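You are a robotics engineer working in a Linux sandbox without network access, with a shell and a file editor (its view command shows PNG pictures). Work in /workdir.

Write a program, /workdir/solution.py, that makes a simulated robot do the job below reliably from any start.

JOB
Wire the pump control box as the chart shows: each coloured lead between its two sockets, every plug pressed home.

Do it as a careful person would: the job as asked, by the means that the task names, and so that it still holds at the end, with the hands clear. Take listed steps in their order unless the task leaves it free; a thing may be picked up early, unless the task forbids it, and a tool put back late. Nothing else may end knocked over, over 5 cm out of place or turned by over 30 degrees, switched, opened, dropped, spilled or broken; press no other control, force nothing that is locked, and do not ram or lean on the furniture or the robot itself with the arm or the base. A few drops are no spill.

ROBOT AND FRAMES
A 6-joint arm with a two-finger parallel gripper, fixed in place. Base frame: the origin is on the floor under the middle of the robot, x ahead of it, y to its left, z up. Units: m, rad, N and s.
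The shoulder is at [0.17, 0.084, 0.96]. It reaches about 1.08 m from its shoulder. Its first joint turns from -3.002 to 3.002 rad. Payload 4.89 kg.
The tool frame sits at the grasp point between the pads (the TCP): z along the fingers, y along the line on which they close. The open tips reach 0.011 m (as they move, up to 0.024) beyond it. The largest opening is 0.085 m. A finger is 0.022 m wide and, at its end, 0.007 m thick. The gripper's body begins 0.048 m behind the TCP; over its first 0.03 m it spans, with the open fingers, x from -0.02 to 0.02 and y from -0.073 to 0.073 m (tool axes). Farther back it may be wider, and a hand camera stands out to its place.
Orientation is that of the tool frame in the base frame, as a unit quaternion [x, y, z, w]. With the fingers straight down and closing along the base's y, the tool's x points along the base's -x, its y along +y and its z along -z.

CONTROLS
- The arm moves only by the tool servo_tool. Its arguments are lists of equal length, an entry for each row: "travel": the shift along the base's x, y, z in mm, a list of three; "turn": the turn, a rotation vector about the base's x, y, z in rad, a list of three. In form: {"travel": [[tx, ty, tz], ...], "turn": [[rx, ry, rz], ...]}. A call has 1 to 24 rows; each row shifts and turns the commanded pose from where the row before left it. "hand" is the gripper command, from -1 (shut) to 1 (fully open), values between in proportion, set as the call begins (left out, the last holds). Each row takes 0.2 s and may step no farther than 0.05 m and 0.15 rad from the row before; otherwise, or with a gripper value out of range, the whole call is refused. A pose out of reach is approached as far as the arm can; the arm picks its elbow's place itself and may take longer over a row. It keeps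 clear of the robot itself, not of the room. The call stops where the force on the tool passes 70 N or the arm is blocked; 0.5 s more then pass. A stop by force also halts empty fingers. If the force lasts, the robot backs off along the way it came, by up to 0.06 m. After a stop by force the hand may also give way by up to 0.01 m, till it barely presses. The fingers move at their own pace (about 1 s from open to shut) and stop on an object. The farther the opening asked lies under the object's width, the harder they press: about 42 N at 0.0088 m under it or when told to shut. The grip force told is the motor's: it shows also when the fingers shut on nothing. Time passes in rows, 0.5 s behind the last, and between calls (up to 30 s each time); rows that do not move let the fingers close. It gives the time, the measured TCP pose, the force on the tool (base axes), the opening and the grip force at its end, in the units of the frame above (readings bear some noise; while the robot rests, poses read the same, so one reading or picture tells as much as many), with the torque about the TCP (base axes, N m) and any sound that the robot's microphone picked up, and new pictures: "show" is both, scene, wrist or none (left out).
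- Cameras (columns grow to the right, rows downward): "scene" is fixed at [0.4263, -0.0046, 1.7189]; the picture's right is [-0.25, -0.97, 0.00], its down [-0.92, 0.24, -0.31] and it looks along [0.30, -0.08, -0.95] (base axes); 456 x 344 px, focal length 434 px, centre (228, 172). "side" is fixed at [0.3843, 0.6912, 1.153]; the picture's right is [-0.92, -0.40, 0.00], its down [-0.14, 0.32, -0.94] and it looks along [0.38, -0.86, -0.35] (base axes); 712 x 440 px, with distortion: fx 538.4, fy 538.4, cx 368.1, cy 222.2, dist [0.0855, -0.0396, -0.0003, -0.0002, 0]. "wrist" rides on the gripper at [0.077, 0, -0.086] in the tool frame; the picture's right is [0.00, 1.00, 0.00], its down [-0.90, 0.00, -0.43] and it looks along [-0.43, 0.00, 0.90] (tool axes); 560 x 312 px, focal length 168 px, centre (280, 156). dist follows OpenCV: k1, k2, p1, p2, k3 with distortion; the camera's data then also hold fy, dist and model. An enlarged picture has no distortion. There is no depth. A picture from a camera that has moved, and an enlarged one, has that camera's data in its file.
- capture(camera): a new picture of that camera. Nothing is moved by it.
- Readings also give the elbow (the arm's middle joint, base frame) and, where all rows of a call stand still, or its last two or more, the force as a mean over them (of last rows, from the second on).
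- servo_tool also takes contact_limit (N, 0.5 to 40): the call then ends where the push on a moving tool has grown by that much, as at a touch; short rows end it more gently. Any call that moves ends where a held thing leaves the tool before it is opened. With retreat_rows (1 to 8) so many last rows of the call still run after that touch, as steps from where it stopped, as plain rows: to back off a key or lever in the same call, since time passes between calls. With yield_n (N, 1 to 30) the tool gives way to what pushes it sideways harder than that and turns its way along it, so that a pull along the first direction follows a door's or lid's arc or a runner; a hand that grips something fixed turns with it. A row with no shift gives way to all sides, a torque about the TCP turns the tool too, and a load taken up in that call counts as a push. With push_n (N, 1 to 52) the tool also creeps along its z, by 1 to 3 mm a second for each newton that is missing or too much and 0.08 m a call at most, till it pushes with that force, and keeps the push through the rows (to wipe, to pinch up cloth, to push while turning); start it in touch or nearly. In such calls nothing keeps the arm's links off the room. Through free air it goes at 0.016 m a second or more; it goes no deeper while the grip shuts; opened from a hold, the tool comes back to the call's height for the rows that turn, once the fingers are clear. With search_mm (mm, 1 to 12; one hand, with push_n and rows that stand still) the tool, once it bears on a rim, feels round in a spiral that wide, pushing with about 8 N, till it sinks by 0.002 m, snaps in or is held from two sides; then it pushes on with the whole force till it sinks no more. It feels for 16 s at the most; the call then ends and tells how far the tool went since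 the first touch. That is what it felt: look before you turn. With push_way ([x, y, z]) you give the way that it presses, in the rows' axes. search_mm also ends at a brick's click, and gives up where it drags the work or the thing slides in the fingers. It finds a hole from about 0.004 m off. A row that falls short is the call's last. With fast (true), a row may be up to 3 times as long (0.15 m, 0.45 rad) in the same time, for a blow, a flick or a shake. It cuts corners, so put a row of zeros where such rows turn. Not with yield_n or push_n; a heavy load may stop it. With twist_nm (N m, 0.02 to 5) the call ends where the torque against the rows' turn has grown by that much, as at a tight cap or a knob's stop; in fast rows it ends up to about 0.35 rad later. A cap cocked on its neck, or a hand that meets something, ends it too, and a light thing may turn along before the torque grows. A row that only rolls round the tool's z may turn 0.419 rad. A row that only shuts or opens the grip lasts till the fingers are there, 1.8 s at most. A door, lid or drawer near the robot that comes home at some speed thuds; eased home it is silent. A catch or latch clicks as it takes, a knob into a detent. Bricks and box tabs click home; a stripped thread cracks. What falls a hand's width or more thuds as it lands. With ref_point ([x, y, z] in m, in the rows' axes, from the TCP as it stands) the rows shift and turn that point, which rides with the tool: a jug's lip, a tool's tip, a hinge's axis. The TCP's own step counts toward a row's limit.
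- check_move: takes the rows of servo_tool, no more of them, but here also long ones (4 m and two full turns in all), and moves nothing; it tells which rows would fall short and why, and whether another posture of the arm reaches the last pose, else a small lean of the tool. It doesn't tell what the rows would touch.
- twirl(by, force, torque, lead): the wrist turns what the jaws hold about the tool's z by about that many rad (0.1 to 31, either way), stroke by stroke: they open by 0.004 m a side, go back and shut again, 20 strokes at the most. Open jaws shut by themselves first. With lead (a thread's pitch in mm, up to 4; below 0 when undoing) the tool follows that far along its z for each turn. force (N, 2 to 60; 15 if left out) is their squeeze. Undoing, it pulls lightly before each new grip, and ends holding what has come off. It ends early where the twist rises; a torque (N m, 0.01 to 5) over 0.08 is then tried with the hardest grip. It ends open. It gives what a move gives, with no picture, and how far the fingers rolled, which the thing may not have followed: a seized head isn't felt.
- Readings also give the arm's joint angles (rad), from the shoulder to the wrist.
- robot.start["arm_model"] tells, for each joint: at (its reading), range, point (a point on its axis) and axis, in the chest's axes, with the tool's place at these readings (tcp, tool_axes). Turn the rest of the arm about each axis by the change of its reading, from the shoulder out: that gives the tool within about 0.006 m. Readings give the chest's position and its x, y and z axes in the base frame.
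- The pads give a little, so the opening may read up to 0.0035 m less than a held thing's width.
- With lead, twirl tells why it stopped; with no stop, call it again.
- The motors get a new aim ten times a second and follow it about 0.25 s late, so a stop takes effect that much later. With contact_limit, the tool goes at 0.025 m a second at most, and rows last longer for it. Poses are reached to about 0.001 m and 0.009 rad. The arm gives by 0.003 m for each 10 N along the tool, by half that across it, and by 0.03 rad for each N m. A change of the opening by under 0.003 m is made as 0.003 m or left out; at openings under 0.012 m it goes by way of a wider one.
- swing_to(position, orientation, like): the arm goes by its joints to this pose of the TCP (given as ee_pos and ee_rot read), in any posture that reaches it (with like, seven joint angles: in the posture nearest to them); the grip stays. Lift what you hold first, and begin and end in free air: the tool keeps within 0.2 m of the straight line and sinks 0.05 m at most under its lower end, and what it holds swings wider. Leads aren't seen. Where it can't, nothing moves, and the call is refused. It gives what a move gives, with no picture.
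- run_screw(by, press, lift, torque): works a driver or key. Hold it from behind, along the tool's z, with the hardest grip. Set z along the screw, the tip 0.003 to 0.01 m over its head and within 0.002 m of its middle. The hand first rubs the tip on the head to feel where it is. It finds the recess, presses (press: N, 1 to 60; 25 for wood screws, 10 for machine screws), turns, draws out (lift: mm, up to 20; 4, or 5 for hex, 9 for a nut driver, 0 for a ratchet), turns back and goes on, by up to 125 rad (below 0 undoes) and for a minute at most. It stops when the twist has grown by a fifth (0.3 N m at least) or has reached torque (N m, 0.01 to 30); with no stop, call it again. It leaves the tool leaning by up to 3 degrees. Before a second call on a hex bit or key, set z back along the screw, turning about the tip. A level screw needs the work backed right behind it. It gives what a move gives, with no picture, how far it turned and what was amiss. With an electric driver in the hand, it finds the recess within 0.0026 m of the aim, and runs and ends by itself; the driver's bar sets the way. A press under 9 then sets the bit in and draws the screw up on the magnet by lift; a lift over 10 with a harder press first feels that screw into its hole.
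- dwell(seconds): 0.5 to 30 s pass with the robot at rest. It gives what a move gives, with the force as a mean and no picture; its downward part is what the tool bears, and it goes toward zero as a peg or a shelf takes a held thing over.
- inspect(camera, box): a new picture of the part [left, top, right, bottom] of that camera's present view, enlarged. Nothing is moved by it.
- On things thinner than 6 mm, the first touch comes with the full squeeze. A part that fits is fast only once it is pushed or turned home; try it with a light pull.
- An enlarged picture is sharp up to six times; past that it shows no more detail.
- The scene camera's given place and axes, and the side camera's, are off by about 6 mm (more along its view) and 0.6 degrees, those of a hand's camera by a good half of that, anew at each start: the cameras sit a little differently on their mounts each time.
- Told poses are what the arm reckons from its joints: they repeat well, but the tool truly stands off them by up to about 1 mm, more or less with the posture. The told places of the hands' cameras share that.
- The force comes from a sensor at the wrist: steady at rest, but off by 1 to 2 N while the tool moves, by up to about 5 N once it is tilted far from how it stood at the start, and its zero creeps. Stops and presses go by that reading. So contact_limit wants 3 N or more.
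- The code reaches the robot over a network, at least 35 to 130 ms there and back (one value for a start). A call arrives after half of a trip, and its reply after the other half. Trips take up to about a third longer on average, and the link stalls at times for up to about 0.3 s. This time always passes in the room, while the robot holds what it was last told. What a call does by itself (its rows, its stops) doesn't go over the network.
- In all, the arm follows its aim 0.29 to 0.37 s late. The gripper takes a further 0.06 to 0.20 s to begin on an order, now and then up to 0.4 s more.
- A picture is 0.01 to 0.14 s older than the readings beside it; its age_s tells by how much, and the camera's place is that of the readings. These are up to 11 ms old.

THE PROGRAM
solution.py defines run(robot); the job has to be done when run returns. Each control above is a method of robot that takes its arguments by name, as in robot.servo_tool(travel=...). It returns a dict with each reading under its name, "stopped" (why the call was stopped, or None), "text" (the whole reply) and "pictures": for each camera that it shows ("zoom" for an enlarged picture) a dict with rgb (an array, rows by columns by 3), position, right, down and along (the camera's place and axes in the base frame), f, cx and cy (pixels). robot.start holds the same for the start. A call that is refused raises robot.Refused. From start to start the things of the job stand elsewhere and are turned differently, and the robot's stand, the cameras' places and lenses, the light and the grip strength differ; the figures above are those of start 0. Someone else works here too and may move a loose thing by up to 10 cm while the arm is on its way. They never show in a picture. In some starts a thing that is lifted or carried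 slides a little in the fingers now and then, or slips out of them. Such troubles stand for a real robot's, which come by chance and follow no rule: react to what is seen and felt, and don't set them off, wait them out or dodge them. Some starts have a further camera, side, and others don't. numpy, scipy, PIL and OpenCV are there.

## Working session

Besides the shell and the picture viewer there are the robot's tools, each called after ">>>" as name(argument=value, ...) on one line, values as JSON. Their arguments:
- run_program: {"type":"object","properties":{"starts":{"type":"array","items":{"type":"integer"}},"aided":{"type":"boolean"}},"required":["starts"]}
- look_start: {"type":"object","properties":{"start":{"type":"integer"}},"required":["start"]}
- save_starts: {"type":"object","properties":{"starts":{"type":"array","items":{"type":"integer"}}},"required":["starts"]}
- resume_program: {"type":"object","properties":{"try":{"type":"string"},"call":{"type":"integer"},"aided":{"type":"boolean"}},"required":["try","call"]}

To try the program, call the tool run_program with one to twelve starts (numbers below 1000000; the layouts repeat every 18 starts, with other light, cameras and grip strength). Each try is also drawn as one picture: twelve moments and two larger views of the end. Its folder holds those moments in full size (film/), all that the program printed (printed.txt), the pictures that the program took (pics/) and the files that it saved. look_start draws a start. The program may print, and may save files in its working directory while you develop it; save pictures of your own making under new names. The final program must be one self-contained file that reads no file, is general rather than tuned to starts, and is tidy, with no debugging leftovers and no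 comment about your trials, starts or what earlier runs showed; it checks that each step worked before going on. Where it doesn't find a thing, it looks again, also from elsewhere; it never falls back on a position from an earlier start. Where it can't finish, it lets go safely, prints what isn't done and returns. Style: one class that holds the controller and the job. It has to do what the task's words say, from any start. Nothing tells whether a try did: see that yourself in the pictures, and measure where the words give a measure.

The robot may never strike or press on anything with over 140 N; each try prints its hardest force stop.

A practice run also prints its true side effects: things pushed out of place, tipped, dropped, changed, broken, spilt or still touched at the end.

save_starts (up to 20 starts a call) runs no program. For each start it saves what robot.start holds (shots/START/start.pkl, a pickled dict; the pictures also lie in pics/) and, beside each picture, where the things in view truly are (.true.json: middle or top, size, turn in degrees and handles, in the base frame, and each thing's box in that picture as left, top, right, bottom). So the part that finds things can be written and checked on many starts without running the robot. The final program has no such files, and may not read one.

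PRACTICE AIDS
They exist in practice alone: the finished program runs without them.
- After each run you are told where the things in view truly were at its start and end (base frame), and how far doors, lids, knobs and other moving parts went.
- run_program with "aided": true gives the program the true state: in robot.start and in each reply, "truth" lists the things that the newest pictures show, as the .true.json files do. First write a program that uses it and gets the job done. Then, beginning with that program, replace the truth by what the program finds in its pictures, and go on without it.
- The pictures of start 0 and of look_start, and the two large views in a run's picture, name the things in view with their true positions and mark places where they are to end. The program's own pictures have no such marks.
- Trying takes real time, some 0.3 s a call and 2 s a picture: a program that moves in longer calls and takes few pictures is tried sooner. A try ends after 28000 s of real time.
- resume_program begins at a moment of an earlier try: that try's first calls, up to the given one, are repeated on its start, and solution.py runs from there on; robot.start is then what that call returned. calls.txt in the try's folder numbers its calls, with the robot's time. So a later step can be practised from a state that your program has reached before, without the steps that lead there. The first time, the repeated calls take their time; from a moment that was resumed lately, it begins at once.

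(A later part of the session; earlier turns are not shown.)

```bash
cd /workdir; sed -n 1,520p dev/job.py
```

```text
"""Wires the pump control box as its chart shows, guided by the wrist camera and by touch."""
from collections import namedtuple
from itertools import product, takewhile
from statistics import median_low

import cv2
import numpy as np
from scipy.optimize import least_squares
from scipy.spatial.transform import Rotation

UP = np.array([0.0, 0.0, 1.0])

# The box, in mm from the middle of its socket tops: towards its back, towards its left.
SOCKETS = {
    "mains L": (51, 116), "mains N": (-5, 116), "mains E": (-61, 116),
    "switch IN": (53, 62), "switch OUT": (53, 24), "overload IN": (53, -24), "overload OUT": (53, -62),
    "motor COM": (58, -116), "motor START": (16, -116), "motor MAIN": (-26, -116), "motor E": (-68, -116),
    "capacitor A": (-27, 46), "capacitor B": (-27, 0), "capacitor C": (-27, -46)}
LAYOUT = np.array([(*place, 0) for place in SOCKETS.values()]) / 1000
# Its solid parts as front, back, right, left and top: five socket blocks, then walls, glands and feet.
PARTS = np.array([
    (-87, 87, 96, 136, 0), (26, 87, 4, 82, 0), (26, 87, -82, -4, 0), (-57, 8, -71, 71, 0), (-94, 90, -136, -96, 0),
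    (-113, 105, 146, 150, -8), (-113, 105, -150, -146, -8), (-113, -109, -150, 150, -8), (101, 105, -150, 150, -8),
    (23, 47, 150, 168, -10), (23, 47, -168, -150, -10), (-113, 105, -150, 150, -38),
    (-133, 125, 98, 122, -36), (-133, 125, -122, -98, -36)]) / 1000
BOX_HEIGHT = 0.042
CHART_TILT, CHART_SCALE = np.radians(60), 1.135

# A plug is told by its shoulder, where the pin leaves the body, and its axis from there to the cable.
Plug = namedtuple("Plug", "shoulder axis")
# A grasp: the side of the plug that the hand is on, the angle in degrees from the fingers to the pin,
# how far the pads reach beyond the plug's axis, and the radius of what they close on.
Grasp = namedtuple("Grasp", "plug side pitch depth radius")
PIN, BODY, RADIUS = 0.0095, 0.024, 0.0065
CABLE = 0.0022  # its radius
SPREAD = 0.042  # between the plugs of a lead at rest
LONG = 0.08  # a lead whose plug hangs lower than this reaches from a socket down to the bench
COLOURS = {
    "brown": (0.49, 0.30, 0.21), "red": (0.64, 0.18, 0.18), "orange": (0.58, 0.32, 0.10),
    "green": (0.22, 0.55, 0.23), "blue": (0.15, 0.29, 0.56), "purple": (0.32, 0.20, 0.48),
    "black": (0.333, 0.333, 0.334)}
SURE = 0.7  # a score that only a real plug reaches
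BENCH_TINTS = ((0.37, 0.35, 0.28), (0.40, 0.36, 0.24), (0.47, 0.38, 0.15))

# The hand, in tool axes.
EYE = np.array([0.077, 0, -0.086])
EYE_AXES = np.array([[0, -0.9026, -0.4305], [1, 0, 0], [0, -0.4305, 0.9026]])
PAD_CORNER = np.array([-0.011, 0, 0.024])
NO_BALLS = np.zeros((0, 4))
WIDE, AJAR, SHUT = 0.085, 0.025, 0.0
GIVE = 0.0003  # of the arm, in m for each N


def unit(v):
    v = np.asarray(v, float)
    return v / (np.linalg.norm(v, axis=-1, keepdims=True) + 1e-12)


def spin(vector):
    return Rotation.from_rotvec(vector).as_matrix()


def frame(z, x):
    """Axes with this z, and an x as near to the given one as can be."""
    z = unit(z)
    x = unit(x - z * np.dot(x, z))
    return np.column_stack([x, np.cross(z, x), z])


def project(view, points):
    d = (points - view["eye"]) @ view["axes"]
    return view["centre"] + view["f"] * d[..., :2] / np.maximum(d[..., 2:], 1e-3)


def sample(image, pixels):
    flat = pixels.reshape(-1, 2).astype(np.float32)
    grid = np.pad(flat, ((0, 256 - len(flat) % 256), (0, 0))).reshape(-1, 256, 2)
    values = cv2.remap(image, grid, None, cv2.INTER_LINEAR, borderMode=cv2.BORDER_REPLICATE)
    return values.reshape(-1, *image.shape[2:])[:len(flat)].reshape(*pixels.shape[:-1], *image.shape[2:])


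def in_view(view, pixels, margin=0):
    height, width = view["rgb"].shape[:2]
    return np.all((pixels >= margin) & (pixels <= np.array([width, height]) - 1 - margin), axis=-1)


def mounted(view, mount):
    """The view with the camera's told place corrected by a shift and a turn in its own axes."""
    eye, axes = view["told"]
    return dict(view, eye=eye + axes @ mount[:3], axes=axes @ spin(mount[3:]))


def plane_grid(origin, axes, half, step):
    """Rows and columns of points in the plane of the first two axes."""
    a, b = (np.arange(-round(h / step), round(h / step) + 1) * step for h in np.broadcast_to(half, 2))
    return origin + a[:, None, None] * axes[:, 0] + b[None, :, None] * axes[:, 1]


def block_of_points(low, high, step):
    return np.stack(np.meshgrid(*(np.arange(a, b, step) for a, b in zip(low, high))), -1).reshape(-1, 3)


def peaks(score, threshold, size, most):
    """The rows and columns of the highest local maxima."""
    rows, cols = np.nonzero((score >= cv2.dilate(score, np.ones((size, size)))) & (score > threshold))
    order = np.argsort(-score[rows, cols])[:most]
    return rows[order], cols[order]


def ring_score(view, grid, step):
    """How much each point of a level grid looks like the middle of a socket's brass ring."""
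    pixels = project(view, grid)
    rgb = sample(view["rgb"], pixels)
    yellow = (rgb[..., :2].mean(-1) - rgb[..., 2]) / (rgb.mean(-1) + 40)
    n = round(0.008 / step)
    r = np.hypot(*np.mgrid[-n:n + 1, -n:n + 1]) * step
    ring = np.clip((0.001 - abs(r - 0.005)) / max(step, 0.0005) + 0.5, 0, 1).astype(np.float32)
    return np.pad(cv2.matchTemplate(yellow, ring, cv2.TM_CCOEFF_NORMED), n) * in_view(view, pixels, 8)


def find_ring(view, point, reach):
    """The middle of the ring within reach of the point and level with it, or None."""
    step = 0.00025
    grid = plane_grid(point, np.eye(3), reach + 0.008, step)
    score = ring_score(view, grid, step)
    r, c = np.unravel_index(np.argmax(score), score.shape)
    if score[r, c] < 0.5 or score[r - 1:r + 2, c - 1:c + 2].min() <= 0:
        return None
    offset = [0.5 * (a - b) / (a - 2 * score[r, c] + b - 1e-9) * step
              for a, b in (score[[r - 1, r + 1], c], score[r, [c - 1, c + 1]])]
    return grid[r, c] + [*offset, 0]


def find_dots(view, origin, axes):
    """The middles of the printed dots on a sheet in the given plane."""
    grid = plane_grid(origin, axes, (0.25, 0.36), 0.001)
    pixels = project(view, grid)
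    ink = np.log(sample(view["rgb"], pixels).min(-1) + 25)
    dot = np.clip(np.hypot(*np.mgrid[-13:14, -13:14]) - 7, 0, 1).astype(np.float32)
    score = np.pad(cv2.matchTemplate(ink, dot, cv2.TM_CCOEFF_NORMED), 13) * in_view(view, pixels, 5)
    return grid[peaks(score, 0.55, 15, 26)]


def match_layout(points, tolerance, scales):
    """Pairs of socket and point for the best way to shift, turn and scale the sockets onto 2-D points."""
    z, m = points @ [1, 1j], LAYOUT[:, :2] @ [1, 1j]
    i, j = np.triu_indices(len(z), 1)
    k, n = np.nonzero(abs(m[:, None] - m) > 0.1)
    turn = (z[j] - z[i])[:, None] / (m[n] - m[k])
    shift = z[i][:, None] - turn * m[k]
    likely = (abs(turn) > scales[0]) & (abs(turn) < scales[1])
    if not likely.any():
        return []
    placed = (turn[likely][:, None] * m + shift[likely][:, None]).astype(np.complex64)
    gap = np.full(placed.shape, np.inf, np.float32)
    for point in z.astype(np.complex64):
        np.minimum(gap, abs(placed - point), out=gap)
    best = np.argmax(np.clip(1 - (gap / tolerance) ** 2, 0, 1).sum(1))
    return [(s, np.argmin(abs(z - placed[best, s]))) for s in np.nonzero(gap[best] < tolerance)[0]]


def tint_distance(rgb, reference):
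    """How far white-balanced pixels are from a hue, allowing for some sheen."""
    level = rgb.mean(-1, keepdims=True)
    tint = (rgb - level) / (3 * level + 15)
    reference = np.float32(reference) - np.float32(1 / 3)
    share = np.clip(tint @ reference / (reference @ reference + 1e-9), 0.7, 1.25)
    return np.linalg.norm(tint - share[..., None] * reference, axis=-1)


def with_colour(view, colour, white):
    """The view with a map of the colour: 0 where it is not, 1 or more where it is, NaN behind the fingers."""
    rgb = cv2.GaussianBlur(view["rgb"], (0, 0), 0.8) / np.float32(white / white.mean())
    own = tint_distance(rgb, COLOURS[colour])
    if colour == "black":
        # The darker the higher, so that a plug still stands out against a shadow; print and sheen are filtered out.
        darkness = np.log(0.42 * white.mean() / (rgb.mean(-1) + 1)) / 0.37
        shown = np.maximum(0, darkness) * np.clip((0.11 - own) / 0.05, 0, 1)
        filters = (cv2.MORPH_OPEN, 0.0018), (cv2.MORPH_CLOSE, 0.005)
    else:
        others = [tint for name, tint in COLOURS.items() if name != colour] + list(BENCH_TINTS)
        shown = np.clip(0.5 + (np.min([tint_distance(rgb, tint) for tint in others], 0) - own) / 0.04, 0, 1)
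        filters = (cv2.MORPH_CLOSE, 0.003),
    for how, width in filters:
        shown = cv2.morphologyEx(shown, how, np.ones([int(width * view["f"] / view["range"]) | 1] * 2))
    return dict(view, smooth=rgb, map=np.float32(np.where(view["fingers"], np.nan, shown)))


def bare_bench(views, white):
    """For each view, the pixels that lie well within the colour which fills most of them all."""
    images = [cv2.blur(view["rgb"], (3, 3)) / np.float32(white / white.mean()) for view in views]
    bench = np.median(np.concatenate([image[::8, ::8].reshape(-1, 3) for image in images]), 0)
    for image in images:
        alike = (tint_distance(image, bench / bench.sum()) < 0.035) & (image.mean(-1) > 0.5 * bench.mean())
        yield cv2.erode(np.uint8(alike), np.ones((9, 9))) > 0


def covered(view, *solids):
    """Which pixels the convex solids, each given by its corners, cover."""
    mask = np.zeros(view["rgb"].shape[:2], np.uint8)
    for corners in solids:
        cv2.fillConvexPoly(mask, cv2.convexHull(np.int32(np.round(project(view, corners)))), 1)
    return mask > 0


def finger_corners(opening):
    """The corners of the two fingers, in tool axes."""
    y = opening / 2
    tip = np.sqrt(0.057 ** 2 - (y - RADIUS) ** 2) - 0.033
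    outline = ((y, tip), (y + 0.008, tip), (y + 0.022, tip - 0.025), (0.075, -0.05), (y, -0.05))
    return np.array([[(x, sign * y, z) for x in (-0.012, 0.012) for y, z in outline] for sign in (-1, 1)])


def plug_outline():
    """Points of a plug's outline: place along it, radius, angle round it and the way out of it."""
    rows = [(s, 6.28 if s < 12 else 6.42, 0, 0, 1) for s in (2.5, 5, 8, 11, 14, 17, 19.5, 21.5)]
    rows += [(28, 3.65, 0, 0, 1), (31, 3.1, 0, 0, 1), (36, 1.9, 0, 0, 1), (23.5, 6.0, 35, 1, 0.6)]
    rows += [(0, 6.2, -angle, -1, 0.3) for angle in (35, 50, 60)]
    rows = np.array(rows + [(s, r, 180 - angle, t, -n) for s, r, angle, t, n in rows], float)
    return rows[:, 0] / 1000, rows[:, 1] / 1000, np.radians(rows[:, 2]), unit(rows[:, 3:])


OUTLINE = plug_outline()


def outline_pixels(view, shoulder, axis, offsets):
    """For many plug poses, where the outline shows when it is moved outwards by each of the offsets."""
    along, radius, angle, normal = OUTLINE
    sight = unit(shoulder + BODY / 2 * axis - view["eye"])
    side = unit(np.cross(axis, sight))
    lengthwise = np.cross(sight, side)
    rim = np.cross(axis, side)
    rim *= np.sign(np.sum(rim * lengthwise, -1, keepdims=True))
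    basis = np.stack([shoulder, axis, side, rim, lengthwise], 1)
    none = np.zeros_like(along)
    edge = np.column_stack([none + 1, along, radius * np.cos(angle), radius * np.sin(angle), none])
    out = np.column_stack([none, none, normal[:, 1], none, normal[:, 0]])
    probes = np.vstack([edge + out * np.maximum(offset, -radius)[:, None] for offset in offsets])
    return project(view, probes @ basis).reshape(len(axis), len(offsets), -1, 2)


def colour_at(view, pixels):
    return np.where(in_view(view, pixels), sample(view["map"], pixels), np.nan)


def plug_score(view, shoulder, axis, margin):
    """For many plug poses, how well the view's colour lies inside their outline and ends at it."""
    inside, outside = colour_at(view, outline_pixels(view, shoulder, axis, (-margin, margin))).swapaxes(0, 1)
    core = colour_at(view, project(view, shoulder[:, None] + axis[:, None] * np.arange(0.003, 0.03, 0.006)[:, None]))
    contrast = np.clip(inside - outside, -1, np.minimum(inside, 1))
    return 0.75 * np.nan_to_num(contrast).mean(1) + 0.25 * np.nan_to_num(np.minimum(core, 1)).mean(1)


def score_of(views, plug):
    return np.mean([plug_score(view, plug.shoulder[None], plug.axis[None], 0.0012)[0] for view in views])


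def plug_edges(view, plug, reach):
    """The sharp edges near the plug's outline: which points have one, its pixel and its normal."""
    offsets = np.arange(-reach - 0.0008, reach + 0.0009, 0.0002)
    pixels = outline_pixels(view, plug.shoulder[None], plug.axis[None], offsets)[0]
    shown, rgb = colour_at(view, pixels), np.sqrt(sample(view["smooth"], pixels))
    border = np.nan_to_num(np.minimum(shown[:-8], 1) * np.clip(shown[:-8] - shown[8:], 0.15, 1))
    weight = np.linalg.norm(rgb[5:-3] - rgb[3:-5], axis=-1) ** 3 * border
    places = np.arange(len(weight))[:, None]
    best = weight.argmax(0)
    weight = weight * (abs(places - best) <= 4)
    clean = (weight.max(0) > 0.005) & (best > 0) & (best < len(weight) - 1) & np.isfinite(shown).all(0)
    edge = np.sum(weight[..., None] * pixels[4:-4], 0) / (weight.sum(0)[:, None] + 1e-9)
    return clean, edge[clean], unit(pixels[-1] - pixels[0])[clean]


def fit_plug(views, plug, placing):
    """The plug moved so that its outline lies on the edges in the views."""
    def moved(x):
        change = x @ placing.freedom
        axis = unit(plug.axis + change[3:])
        return Plug(middle(plug) + change[:3] - BODY / 2 * axis, axis)

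    def misfit(x):
        shoulder, axis = moved(x)
        errors = []
        for view, (clean, edge, normal) in zip(views, edges):
            off = outline_pixels(view, shoulder[None], axis[None], [0])[0, 0, clean] - edge
            errors.append(np.sum(off * normal, -1) * np.linalg.norm(shoulder - view["eye"]) / view["f"] / 0.0002)
        return np.concatenate(errors + [x])

    x = np.zeros(len(placing.freedom))
    for reach in (0.004, 0.003, 0.002, 0.0014):
        edges = [plug_edges(view, moved(x), reach) for view in views]
        x = least_squares(misfit, x, loss="soft_l1" if reach > 0.002 else "cauchy", max_nfev=12).x
    return moved(x)


def shows_gap(view, socket):
    """Whether more than a hairline of shadow shows between the socket's top and the shoulder of the plug in it."""
    step, towards = 0.00025, unit((view["eye"] - socket) * [1, 1, 0])
    rim = socket + 0.0062 * spin(np.outer(np.radians(np.arange(-40, 41, 10)), UP)) @ towards
    upwards = rim[:, None] + np.arange(-6, 20)[:, None] * step * UP
    light = sample(view["rgb"], project(view, upwards)).max(-1) + 1
    light /= light[:, -6:].mean(1, keepdims=True)
    shadow = np.maximum(0, 0.85 * np.minimum(1, light[:, :1]) - light)
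    return np.median(shadow.sum(1)) * step > 0.00021


def directions(count, lowest):
    """Directions spread evenly over the sphere, down to the given height on it."""
    k = np.arange(count)
    rise = 1 - (1 - lowest) * (k + 0.5) / count
    out, golden_angles = np.sqrt(1 - rise ** 2), 2.39996 * k
    return np.column_stack([out * np.cos(golden_angles), out * np.sin(golden_angles), rise])


# How a plug may be placed: the axes worth trying, and its likely shifts and axis changes from there.
Placing = namedtuple("Placing", "axes freedom")
ANYHOW = Placing(directions(130, -0.6), np.diag([0.005, 0.005, 0.005, 0.3, 0.3, 0.3]))
LYING = Placing(spin(np.outer(np.arange(24) * np.pi / 12, UP))[:, :, 0], ANYHOW.freedom[[0, 1, 3, 4]])
HANGING = Placing(directions(14, 0.92), np.diag([0.03, 0.03, 0.03, 0.1, 0.1, 0.1]))
IN_SOCKET = Placing(UP[None], ANYHOW.freedom[[2]])


def middle(plug):
    """The middle of the plug's body."""
    return plug.shoulder + BODY / 2 * plug.axis


def tip(plug):
    """The end of the plug's pin."""
    return plug.shoulder - PIN * plug.axis


def distinct(found):
    """The plugs from the best scored on, each only once."""
    kept = []
    for score, plug in sorted(found, key=lambda scored: -scored[0]):
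        if all(np.linalg.norm(middle(plug) - middle(other)) > 0.011 for _, other in kept):
            kept.append((score, plug))
    return kept


def depth_in_colour(view, points):
    """How far inside the border of the view's colour each point shows."""
    inside = cv2.distanceTransform(np.uint8(view["map"] > 0.5), cv2.DIST_L2, 5)
    pixels = project(view, points)
    return in_view(view, pixels) * sample(inside, pixels) * ((points - view["eye"]) @ view["axes"][:, 2]) / view["f"]


def lead_points(views, points):
    """Those of the points that show in the colour in all the views."""
    for view in views:
        points = points[depth_in_colour(view, points) > 0.0008]
    return points


def thinned(points, step):
    """The first of the points in each cell of this size."""
    return points[np.sort(np.unique(np.round(points / step), axis=0, return_index=True)[1])]


def straight_pieces(points):
    """The middle and the direction of each piece of cable that the points form."""
    for centre in thinned(points, 0.01):
        near = points[np.linalg.norm(points - centre, axis=1) < 0.01]
        if len(near) > 7:
            spread, axes = np.linalg.eigh(np.cov(near.T))
            if spread[1] < 0.0017 ** 2 and spread[2] > 0.004 ** 2:
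                yield near.mean(0), axes[:, 2]


def find_plugs(views, points, placing):
    """Scored plugs whose middles are near the points, the best first."""
    strength = 0
    for view in views:
        depth, shown = depth_in_colour(view, points), np.nan_to_num(sample(view["map"], project(view, points)))
        strength = strength + np.minimum(depth, 0.006) * np.minimum(shown, 2)
        points, strength = points[depth > 0.003], strength[depth > 0.003]
    if not len(points):
        return []
    seeds = thinned(points[np.argsort(-strength)], 0.004)[:45000 // len(placing.axes)]
    centre, axis = np.repeat(seeds, len(placing.axes), 0), np.tile(placing.axes, (len(seeds), 1))
    shoulder = centre - BODY / 2 * axis
    score = np.mean([plug_score(view, shoulder, axis, 0.0025) for view in views], 0)
    found = []
    while len(found) < 6 and score.max() > 0.3:
        i = np.argmax(score)
        plug = fit_plug(views, Plug(shoulder[i], axis[i]), placing)
        found.append((score_of(views, plug), plug))
        score[(np.linalg.norm(centre - centre[i], axis=1) < 0.013) & (axis @ axis[i] > 0)] = 0
    return distinct(found)


def hand_balls(opening):
    """Balls (x, y, z, radius in tool axes) that stand for the fingers, the gripper and its camera."""
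    y = opening / 2
    balls = [(x, y + out, z, 0) for x in (-0.011, 0, 0.011)
             for out, z in ((0, 0.0236), (0.007, 0.0236), (0, 0.016), (0.008, 0.016), (0, 0.008), (0.011, 0.008))]
    balls += [(0, y + 0.006, -0.004, 0.012), (0, y + 0.016, -0.022, 0.015), (0, 0.046, -0.045, 0.02),
              (0, 0.03, -0.068, 0.024), (-0.04, 0.004, -0.1, 0.026)]
    balls += [(x, -y, z, r) for x, y, z, r in balls]
    balls += [(0, 0, -0.066, 0.026), (0, 0, -0.1, 0.041), (0, 0, -0.14, 0.045), (0, 0, -0.19, 0.048),
              (0.083, 0, -0.098, 0.025), (0.055, 0, -0.11, 0.02)]
    return np.array(balls)


def balls_at(points, radius):
    return np.column_stack([points, np.full(len(points), radius)])


def plug_balls(plug):
    return np.array([(*(plug.shoulder + s * plug.axis), r) for s, r in
                     ((-0.007, 0.0025), (0.004, RADIUS), (0.012, RADIUS), (0.02, RADIUS), (0.03, 0.004))])


def cable_balls(a, b):
    """Balls along the bow that the cable makes between these two plugs."""
    t = np.linspace(0.1, np.pi - 0.1, 21)[:, None]
    share, out = (1 - np.cos(t)) / 2, 0.035 + 0.072 * np.sin(t) ** 0.6
    return balls_at((1 - share) * (a.shoulder + out * a.axis) + share * (b.shoulder + out * b.axis), 0.004)


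def grasp_pose(grasp):
    """The tool's pose for a grasp, with the pads' foremost corner the grasp's depth beyond the plug's axis."""
    (shoulder, axis), pitch = grasp.plug, np.radians(grasp.pitch)
    side = frame(axis, grasp.side)[:, 0]
    R = frame(-np.cos(pitch) * axis - np.sin(pitch) * side, -np.sin(pitch) * axis + np.cos(pitch) * side)
    corner = shoulder + (0.003 + 0.022 * np.sin(pitch)) * axis - (grasp.depth + 0.022 * min(0, np.cos(pitch))) * side
    return corner - R @ PAD_CORNER, R


def partner_side(grasp, plugs):
    """To which side, along the tool's y, the lead's other plug lies."""
    return np.sign(sum((plug.shoulder - grasp.plug.shoulder) @ grasp_pose(grasp)[1][:, 1] for plug in plugs))


def way_off(side):
    """The way on which the hand comes to a plug and leaves it."""
    return unit(side + 0.4 * UP)


def upright_pose(held, point, side):
    """The tool's pose that stands the held plug's shoulder on the point, with the hand to that side."""
    R = frame(UP, side) @ frame(held.axis, -UP).T
    return point - R @ held.shoulder, R


def laid_pose(held, plug):
    """The tool's pose that lays the held plug as the given one, with the hand above it."""
    R = frame(plug.axis, UP) @ frame(held.axis, -UP).T
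    return plug.shoulder - R @ held.shoulder, R


def twist(grasp, lean):
    """The cost of turning a standing plug about its axis between the grasp and the socket."""
    return 0.6 * (1 - grasp.side @ lean) * abs(grasp.plug.axis[2])


def shortfall(value, wanted):
    """The share of what is wanted that the value lacks."""
    return np.maximum(0, 1 - value / wanted)


def cheapest(options):
    """Of pairs of cost and choice, the choice that costs least; None if there is none."""
    return min(options, key=lambda option: option[0], default=(0, None))[1]


def in_hand(pose, plug):
    """The plug in tool axes, as the closing fingers centre it."""
    p, R = pose
    return Plug((plug.shoulder - p) @ R * [1, 0, 1], unit(plug.axis @ R * [1, 0, 1]))


def hold_depth(held):
    """How far the pads' foremost corner reaches beyond the held plug's axis."""
    return np.cross(held.axis, [PAD_CORNER, PAD_CORNER * [-1, 1, 1]] - held.shoulder)[:, 1].max()


def in_room(pose, held):
    p, R = pose
    return Plug(p + R @ held.shoulder, R @ held.axis)


def shifted(pose, by):
    return pose[0] + by, pose[1]


def view_pose(point, side, elevation, distance):
    """The tool's pose from which the camera sees the point a little beyond the fingertips."""
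    look, lean = np.radians([elevation, elevation + 11])
    R = frame(-np.cos(lean) * side - np.sin(lean) * UP, np.sin(lean) * side - np.cos(lean) * UP)
    return point + (np.cos(look) * side + np.sin(look) * UP) * distance - R @ EYE, R


class Unfinished(Exception):
    """The job cannot go on."""


class BoxWiring:
    """Reads the chart, then takes each lead by a plug, seats that, and seats the other one."""

    def __init__(self, robot):
        self.robot = robot
        self.state = robot.start
        self.mount = np.zeros(6)
        self.box = None
        self.chart = None
        self.white = np.ones(3)
        self.wiring = {}
        self.seated = set()
        self.latched = set()
        self.pressed_again = set()
        self.loose = {}
        self.overview = []
        self.surveys = 0
        self.held = None
        self.held_radius = RADIUS
        self.neighbours = NO_BALLS
        self.tried = []
        self.brush_cables = False
        self.measure_arm(robot.start)
```

```bash
cd /workdir; sed -n 520,960p dev/job.py
```

```text
        self.measure_arm(robot.start)

    # The arm

    def measure_arm(self, start):
        """Takes the lengths of the arm's links from its model."""
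        model = start["arm_model"]
        point, axis = np.array(model["point"]), np.array(model["axis"])
        self.shoulder = np.array(start["chest position"]) + point[0]
        self.upper_arm, self.forearm = np.linalg.norm(np.cross(point[3:5] - point[[1, 3]], axis[1]), axis=1)
        self.wrist_offset = (point[6] - point[0]) @ axis[1]
        self.wrist_link = (point[5] - point[6]) @ axis[5]
        self.hand_length = (model["tcp"] - point[5]) @ axis[6]
        self.roll_limit = model["range"][6][1] - 0.08

    @property
    def pose(self):
        return np.array(self.state["ee_pos"]), Rotation.from_quat(self.state["ee_rot"]).as_matrix()

    def note(self, reply):
        """Keeps a call's readings; once a plug is heard to pop out, no earlier snap counts as proof."""
        self.state = reply
        if "pop" in reply["text"]:
            self.latched.clear()

    def wrist(self, p, z):
        """For a tool's place and z: the wrist's middle, the axis of the elbow and that of the wrist link."""
        centre = p - self.hand_length * z
        x, y, _ = centre - self.shoulder
        heading = np.arctan2(y, x) - np.arcsin(min(1, self.wrist_offset / np.hypot(x, y)))
        across = np.array([-np.sin(heading), np.cos(heading), 0])
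        return centre, across, unit(np.cross(across, z))

    def roll(self, pose):
        """The angle of the last joint at the pose."""
        p, R = pose
        link = self.wrist(p, R[:, 2])[2]
        return np.arctan2(-link @ R[:, 1], link @ R[:, 0])

    def slack(self, pose):
        """How much farther the arm could stretch at the pose; below 0 where it cannot take it."""
        p, R = pose
        centre, across, link = self.wrist(p, R[:, 2])
        stretch = np.linalg.norm(centre + self.wrist_link * link - self.wrist_offset * across - self.shoulder)
        if abs(self.roll(pose)) > self.roll_limit or abs(across @ R[:, 2]) > 0.94 or stretch < 0.17:
            return -1
        return self.upper_arm + self.forearm - 0.008 - stretch

    def rows(self, poses, step=0.04):
        """Poses a row apart from the present one through the given ones, without winding up the wrist."""
        rows = []
        for a, b in zip([self.pose] + poses, poses):
            rolls = np.array([self.roll(a), self.roll(b)])
            n = int(np.linalg.norm(b[0] - a[0]) / step) + 1
            while True:
                leg = [a]
                for t in np.arange(1, n + 1) / n:
                    p, z = a[0] + t * (b[0] - a[0]), unit(a[1][:, 2] + t * (b[1][:, 2] - a[1][:, 2]))
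                    leg.append((p, frame(z, self.wrist(p, z)[2]) @ spin(UP * (rolls @ [1 - t, t]))))
                turn = max(np.arccos(min(1, (np.sum(u[1] * v[1]) - 1) / 2)) for u, v in zip(leg, leg[1:]))
                if turn < 0.145:
                    break
                n = max(n + 1, int(n * turn / 0.145))
            rows += leg[1:]
        return rows

    def servo(self, poses, step=0.04, **options):
        """Moves straight through the poses, but never with the wrist into something; tells whether it got there."""
        planned, least = self.rows(poses, step), min(0, self.wrist_room(self.pose)) - 0.003
        rows = [self.pose, *takewhile(lambda pose: self.wrist_room(pose) > least, planned)]
        travel = [((b[0] - a[0]) * 1000).tolist() for a, b in zip(rows, rows[1:])]
        turn = [Rotation.from_matrix(b[1] @ a[1].T).as_rotvec().tolist() for a, b in zip(rows, rows[1:])]
        for i in range(0, len(travel), 24):
            self.note(self.robot.servo_tool(travel=travel[i:i + 24], turn=turn[i:i + 24], **options))
            if self.state["stopped"]:
                return False
        return len(travel) == len(planned)

    def stay(self, rows=1, **options):
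        self.note(self.robot.servo_tool(travel=[[0, 0, 0]] * rows, turn=[[0, 0, 0]] * rows, **options))

    def press(self, socket, force):
        """Pushes straight down, unless the socket's plug has already snapped home, and listens for that."""
        if socket not in self.latched:
            self.stay(8, push_n=force, push_way=[0, 0, -1])
            if "snap" in self.state["text"]:
                self.latched.add(socket)

    def ease_off(self):
        """Takes the load off a hand that has pressed down."""
        for _ in range(3):
            if self.state["wrist_force"][2] > 4:
                self.servo([shifted(self.pose, GIVE * self.state["wrist_force"][2] * UP)])

    def grip(self, opening):
        if abs(self.state["opening"] - opening) > 0.002:
            self.stay(hand=2 * opening / WIDE - 1)

    def let_hang(self):
        """Waits for a carried lead to stop swinging."""
        self.note(self.robot.dwell(seconds=3))

    # The room

    @property
    def box_axes(self):
        return spin(UP * self.box[3])

    @property
    def front(self):
        return -self.box_axes[:, 0]

    @property
    def bench(self):
        return self.box[2] - BOX_HEIGHT

    def sockets(self, box=None):
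        box = self.box if box is None else box
        return box[:3] + LAYOUT @ spin(UP * box[3]).T

    def distance_to_fixtures(self, points):
        """Each point's distance from the box and the chart; below 0 inside them."""
        u, v, z = ((points - self.box[:3]) @ self.box_axes).T[..., None]
        front, back, right, left, top = PARTS.T
        out = np.array([np.maximum(front - u, u - back), np.maximum(right - v, v - left), z - top])
        distance = (np.linalg.norm(np.maximum(out, 0), axis=0) + np.minimum(out.max(0), 0)).min(1)
        if self.chart is not None:
            origin, axes = self.chart
            _, lateral, off = ((points - origin) @ axes).T
            out = np.array([off - 0.01, abs(lateral) - 0.222, points[:, 2] - origin[2] - 0.15])
            distance = np.minimum(distance, np.linalg.norm(np.maximum(out, 0), axis=0) + np.minimum(out.max(0), 0))
        return distance

    def home(self, socket):
        """A plug as it stands when it is home in the socket."""
        return Plug(self.sockets()[socket], UP)

    def standing_plugs(self):
        return np.vstack([NO_BALLS] + [plug_balls(self.home(socket)) for socket in self.seated])

    def arches(self):
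        """Balls along the cables of the wired leads."""
        wired = [pair for pair in self.wiring.values() if self.seated.issuperset(pair)]
        return np.vstack([NO_BALLS] + [cable_balls(self.home(a), self.home(b)) for a, b in wired])

    def wrist_balls(self, pose):
        centre, across, link = self.wrist(pose[0], pose[1][:, 2])
        joint = centre + self.wrist_link * link
        return balls_at([centre, joint, joint + 0.025 * link, joint - (self.wrist_offset + 0.01) * across], 0.062)

    def body(self, pose, opening, held=None):
        """Balls for the hand, the wrist and the held plug at a pose."""
        p, R = pose
        balls = hand_balls(opening) if held is None else np.vstack([hand_balls(2 * RADIUS), plug_balls(held)])
        return np.vstack([np.column_stack([p + balls[:, :3] @ R.T, balls[:, 3]]), self.wrist_balls(pose)])

    @staticmethod
    def gap(balls, others):
        if not len(others):
            return 1.0
        return (np.linalg.norm(balls[:, None, :3] - others[:, :3], axis=-1) - balls[:, 3:] - others[:, 3]).min()

    def clearance(self, balls):
        """The room between the balls and the box, the chart and the seated plugs."""
        to_fixtures = (self.distance_to_fixtures(balls[:, :3]) - balls[:, 3]).min()
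        return min(to_fixtures, self.gap(balls, self.standing_plugs()))

    def headroom(self, balls):
        """The balls' clearance or their height over the bench, whichever is less."""
        return min(self.clearance(balls), (balls[:, 2] - balls[:, 3]).min() - self.bench)

    def wrist_room(self, pose):
        return 1.0 if self.box is None else self.headroom(self.wrist_balls(pose))

    def within_reach(self, pose):
        """The pose drawn towards the robot till the arm reaches it with ease."""
        for _ in range(20):
            if not -1 < self.slack(pose) < 0.02:
                break
            pose = shifted(pose, 0.015 * unit((self.shoulder - pose[0]) * [1, 1, 0]))
        return pose

    def route_cost(self, route):
        """Grows with a route's length and its nearness to things; infinite if it is out of reach."""
        rows = self.rows(route, 0.02)
        if min(self.slack(pose) for pose in rows) < -0.004:
            return np.inf
        arches, cost = self.arches(), 0.02 * len(rows)
        for pose in rows:
            balls = self.body(pose, self.state["opening"], self.held)
            cost += 3 * shortfall(self.headroom(balls), 0.015) ** 2 + 0.3 * shortfall(self.gap(balls, arches), 0.015)
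        return cost

    def travel(self, goal, heights=(0, 0.08, 0.14, 0.2), step=0.04):
        """Goes to the goal by the clearest of a few ways, at these heights over the sockets."""
        routes = []
        for height, out in product(heights, (0, 0.06)):
            corners = [self.within_reach((np.r_[p[:2], max(p[2], self.box[2] + height)] + out * self.front, R))
                       for p, R in (self.pose, goal)]
            routes.append(corners + [goal] if height or out else [goal])
        costs = [self.route_cost(route) for route in routes]
        return min(costs) < np.inf and self.servo(routes[np.argmin(costs)], step)

    # Looking

    def picture(self, point, half):
        """An enlarged wrist picture that reaches at least this far round the point."""
        p, R = self.pose
        lens = self.robot.start["pictures"]["wrist"]
        height, width = lens["rgb"].shape[:2]
        d = (point - p - R @ EYE) @ R @ EYE_AXES
        size = np.clip(half * lens["f"] / d[2], height / 12, height / 2) * np.array([width / height, 1])
        centre = np.clip([lens["cx"], lens["cy"]] + lens["f"] * d[:2] / d[2], size, [width, height] - size)
        box = np.round(np.r_[centre - size, centre + size]).astype(int).tolist()
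        shot = self.robot.inspect(camera="wrist", box=box)["pictures"]["zoom"]
        axes = np.column_stack([shot[name] for name in ("right", "down", "along")])
        view = {"rgb": shot["rgb"].astype(np.float32), "f": shot["f"], "range": d[2],
                "centre": np.array([shot["cx"], shot["cy"]]) - 0.5, "told": (np.array(shot["position"]), axes)}
        view = mounted(view, self.mount)
        return dict(view, fingers=covered(view, *(p + finger_corners(self.state["opening"]) @ R.T)))

    def colour_view(self, view, colour):
        return with_colour(view, colour, self.white)

    def round_from_front(self, degrees):
        return spin(UP * np.radians(degrees)) @ self.front

    def spot_box(self, view, near):
        """The box's place and turn from its rings in one picture, or None."""
        grid = plane_grid(near, np.eye(3), 0.3, 0.0008)
        points = grid[peaks(ring_score(view, grid, 0.0008), 0.35, 15, 30)]
        pairs = match_layout(points[:, :2], 0.003, (0.7, 1.4))
        if len(pairs) < 8:
            return None
        s, k = np.array(pairs).T
        a, b = LAYOUT[s, :2] @ [1, 1j], points[k, :2] @ [1, 1j]
        yaw = np.angle(np.sum((b - b.mean()) * np.conj(a - a.mean())))
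        seen = project(view, points[k])
        return least_squares(lambda box: (project(view, self.sockets(box)[s]) - seen).ravel(),
                             np.r_[points[k].mean(0), yaw]).x

    def find_box(self):
        """Looks where the fixed camera points, then round about, till the sockets are seen."""
        scene = self.robot.start["pictures"]["scene"]
        aim = scene["position"] + scene["along"] * (0.78 - scene["position"][2]) / scene["along"][2]
        towards = -unit(aim * [1, 1, 0])
        self.servo([(np.r_[self.pose[0][:2], 1.1], self.pose[1])])
        looks = (0, 0, 75), (0, 0, 58), (0.2, 0, 65), (-0.2, 0, 65), (0, 0.15, 65), (0, -0.15, 55)
        for aside, nearer, elevation in looks:
            point = aim + aside * np.cross(UP, towards) + nearer * towards
            self.servo([self.within_reach(view_pose(point, towards, elevation, 0.42))])
            self.box = self.spot_box(self.picture(point, 0.19), point)
            if self.box is not None:
                return
        raise Unfinished("the control box was not found")

    def calibrate(self):
        """Fits the box's place and the camera's mount to the rings as seen from several sides."""
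        views = []
        for turn, elevation in ((60, 55), (0, 42), (0, 82), (-60, 55), (-30, 45), (30, 65), (-30, 65)):
            self.travel(self.within_reach(view_pose(self.box[:3], self.round_from_front(turn), elevation, 0.25)))
            views.append(self.picture(self.box[:3], 0.1))
            if len(views) >= 4 and [self.fit_rings(views, reach) for reach in (0.012, 0.004)][1]:
                return
        raise Unfinished("the sockets could not be measured")

    def fit_rings(self, views, reach):
        """Refines the box's place and the camera's mount; tells whether enough rings fit them well."""
        sightings = []
        for view in views:
            view = mounted(view, self.mount)
            rings = {s: find_ring(view, point, reach) for s, point in enumerate(self.sockets())}
            rings = {s: ring for s, ring in rings.items() if ring is not None}
            if rings:
                sightings.append((view, list(rings), project(view, np.array(list(rings.values())))))

        def misfit(x):
            sockets = self.sockets(x[6:])
            errors = [(project(mounted(view, x[:6]), sockets[s]) - seen).ravel() * 250 / view["f"]
                      for view, s, seen in sightings]
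            return np.concatenate(errors + [x[:3] / 0.003, x[3:6] / 0.006])

        fit = least_squares(misfit, np.r_[self.mount, self.box], loss="soft_l1", x_scale=0.01)
        self.mount, self.box = fit.x[:6], fit.x[6:]
        return len(fit.fun) > 70 and np.median(abs(fit.fun)) < 0.25

    def spot_chart(self, view, near):
        """The chart's place and axes from the dots that stand for the sockets, or None."""
        for yaw in (0, -0.2, 0.2, -0.4, 0.4):
            axes = spin(UP * (self.box[3] + yaw)) @ spin([0, -CHART_TILT, 0])
            dots = find_dots(view, near, axes)
            pairs = match_layout(((dots - near) @ axes)[:, :2], 0.01, (0.8, 1.6))
            if len(pairs) < 11:
                continue
            s, k = np.array(pairs).T
            seen = project(view, dots[k])
            fit = least_squares(lambda x: (project(view, x[:3] + CHART_SCALE * LAYOUT[s] @ (spin(x[3:]) @ axes).T)
                                           - seen).ravel(), np.r_[near, 0, 0, 0], loss="soft_l1")
            if np.median(abs(fit.fun)) < 1.5:
                return fit.x[:3], spin(fit.x[3:]) @ axes
        return None

    def read_chart(self):
        """Learns from the colours of the chart's dots which lead joins which sockets."""
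        near = self.box[:3] - 0.27 * self.front + 0.08 * UP
        for turn, elevation, distance in ((0, 35, 0.5), (15, 45, 0.45), (-15, 45, 0.45), (0, 25, 0.58)):
            self.travel(view_pose(near, self.round_from_front(turn), elevation, distance))
            view = self.picture(near, 0.22)
            self.chart = self.spot_chart(view, near)
            if self.chart is None:
                continue
            origin, axes = self.chart
            image = cv2.blur(view["rgb"], (3, 3))
            margins = np.array([(u, v, 0) for u in np.linspace(-0.1, 0.1, 9) for v in (-0.19, 0.19)])
            self.white = np.median(sample(image, project(view, origin + margins @ axes.T)), 0)
            dots = sample(image, project(view, origin + CHART_SCALE * LAYOUT @ axes.T)) / self.white * 200
            nearest = np.argmin([tint_distance(dots, tint) for tint in COLOURS.values()], 0)
            wiring = {colour: tuple(np.nonzero(nearest == i)[0]) for i, colour in enumerate(COLOURS)}
            if all(len(pair) == 2 for pair in wiring.values()):
                self.wiring = wiring
                return
        raise Unfinished("the chart could not be read")

    def over_box(self, points):
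        u, v, _ = ((points - self.box[:3]) @ self.box_axes).T
        return (abs(u + 0.004) < 0.113) & (abs(v) < 0.154)

    def survey(self):
        """Looks over the bench and the box from above and notes where it is bare and where the leads' plugs lie."""
        self.grip(WIDE)
        left = self.box_axes[:, 1] * (1 if (self.pose[0] - self.box[:3]) @ self.box_axes[:, 1] > 0 else -1)
        turn, elevation = ((0, 78), (25, 68), (-25, 68))[self.surveys % 3]
        self.overview, self.surveys = [], self.surveys + 1
        for aside, shifts in ((0.3, (-0.14, 0.14)), (0, (0.04,)), (-0.3, (-0.14, 0.14))):
            point = self.box[:3] + aside * left + 0.03 * self.front - BOX_HEIGHT * UP
            self.travel(self.within_reach(view_pose(point, self.round_from_front(turn), elevation, 0.45)))
            self.overview += [self.picture(point + shift * self.front, 0.16) for shift in shifts]
        for view, bare in zip(self.overview, bare_bench(self.overview, self.white)):
            view.update(bare=bare, leads={})
        grid = plane_grid(self.box[:3] + (RADIUS - BOX_HEIGHT) * UP, self.box_axes, (0.36, 0.6), 0.002).reshape(-1, 3)
        grid[self.over_box(grid)] += BOX_HEIGHT * UP
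        grid = grid[self.distance_to_fixtures(grid) > 0.002]
        for colour in self.wiring:
            if self.is_wired(colour):
                continue
            found = []
            for view in self.overview:
                shown = self.colour_view(view, colour)
                found += find_plugs([shown], grid, LYING)
                if colour != "black":
                    view["leads"][colour] = cv2.dilate(np.uint8(shown["map"] > 0.8), np.ones((35, 35))) > 0
            self.loose[colour] = [scored for scored in distinct(found) if not self.by_seated(middle(scored[1]), 0.02)]

    def bare(self, points):
        """Which points the last survey showed as bare bench, or under a lead that has been taken since."""
        bare = np.zeros(len(points), bool)
        for view in self.overview:
            pixels = project(view, points)
            bare |= in_view(view, pixels) & (sample(np.uint8(view["bare"]), pixels) > 0)
        return bare

    def vacate(self, colour):
        """Counts the bench under a taken lead as bare, except where another lead lies too."""
        for view in self.overview:
            view["bare"] |= view["leads"].pop(colour, False) & ~np.any(list(view["leads"].values()), 0)

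    def by_seated(self, points, within):
        """Which points lie at a plug that is already home."""
        offsets = points[..., None, :] - self.sockets()[list(self.seated)]
        return np.any((np.hypot(offsets[..., 0], offsets[..., 1]) < within) & (abs(offsets[..., 2] - 0.02) < 0.025), -1)

    def stuck(self, plug):
        """Whether the plug stands in a socket, so that its lead must not be pulled by the other end."""
        return plug.axis[2] > 0.95 and np.linalg.norm(self.sockets() - plug.shoulder, axis=1).min() < 0.005

    def has_room(self, points):
        """At which points the middle of a loose plug could be."""
        inside = (self.distance_to_fixtures(points) < 0.003) | (points[:, 2] < self.bench + 0.003)
        return ~inside & ~self.by_seated(points, 0.01)

    def settle(self, views, plug):
        """The plug fitted to the views, and laid flat on the bench if that fits about as well."""
        plug = fit_plug(views, plug, ANYHOW)
        if middle(plug)[2] < self.bench + RADIUS + 0.005 and abs(plug.axis[2]) < 0.4:
            flat = Plug(np.r_[plug.shoulder[:2], self.bench + RADIUS], unit(plug.axis * [1, 1, 0]))
            flat = fit_plug(views, flat, LYING)
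            if score_of(views, flat) > score_of(views, plug) - 0.06:
                return flat
        return plug

    def face(self, point, turn, elevation):
        """Aims the camera at the point from about that side and height, steeper where the arm has no room."""
        for steeper, distance in ((0, 0.25), (10, 0.25), (20, 0.27), (30, 0.32)):
            pose = view_pose(point, self.round_from_front(turn), min(elevation + steeper, 79), distance)
            pose = self.within_reach(pose)
            possible = self.slack(pose) > 0 and self.headroom(self.body(pose, self.state["opening"])) > 0.02
            if possible and self.travel(pose):
                return

    def look_from(self, point, turn, elevation, half):
        self.face(point, turn, elevation)
        return self.picture(point, half)

    def look_at(self, colour, point, elevations):
        """The loose plugs of the colour round the point, and the views from two sides that show them."""
        turn = 26 if (self.pose[0] - point) @ self.box_axes[:, 1] < 0 else -26
        views = [self.colour_view(self.look_from(point, sign * turn, elevation, 0.07), colour)
                 for sign, elevation in zip((1, -1), elevations)]
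        points = block_of_points((-0.08, -0.08, RADIUS), (0.08, 0.08, 0.1), 0.003) + [*point[:2], self.bench]
        points = points[self.has_room(points)]
        lowest = points[points[:, 2] < self.bench + RADIUS + 0.001]
        guesses, found = find_plugs(views, points, ANYHOW) + find_plugs(views, lowest, LYING), []
        for plug in [self.settle(views, plug) for score, plug in guesses if score > 0.35]:
            if self.has_room(middle(plug)[None]) and tip(plug)[2] > self.bench - 0.004:
                favour = 0.06 * (plug.axis[2] == 0) - 0.12 * self.times_tried(middle(plug), 0.004)
                found.append((score_of(views, plug) + favour, plug))
        return [(score, plug) for i, (score, plug) in enumerate(distinct(found)) if score > (0.8 if i else 0.45)], views

    def searches(self, colour):
        """Points to look at, and from which heights: where the lead was last seen, then all over the bench."""
        for fresh in (False, True):
            if fresh:
                self.survey()
            guesses, looked = [middle(plug) for _, plug in self.loose.get(colour, [])], []
            for guess in guesses[:6 if fresh else 1]:
                point = np.mean([other for other in guesses[:2] + [guess] if np.linalg.norm(other - guess) < 0.06], 0)
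                if all(np.linalg.norm(point - other) > 0.04 for other in looked):
                    looked.append(point)
                    over_box = [(70, 55), (38, 26)] if fresh else [(22, 13), (62, 45)]
                    for elevations in over_box if self.over_box(point) else [(70, 50)]:
                        yield point, elevations

    def locate(self, colour, most):
        """The lead's loose plugs and the views that show them best."""
        best, shown_in = [], []
        for point, elevations in self.searches(colour):
            found, views = self.look_at(colour, point, elevations)
            if found and (not best or found[0][0] > best[0][0]):
                best, shown_in = found[:most], views
                if best[0][0] > 0.85:
                    break
```

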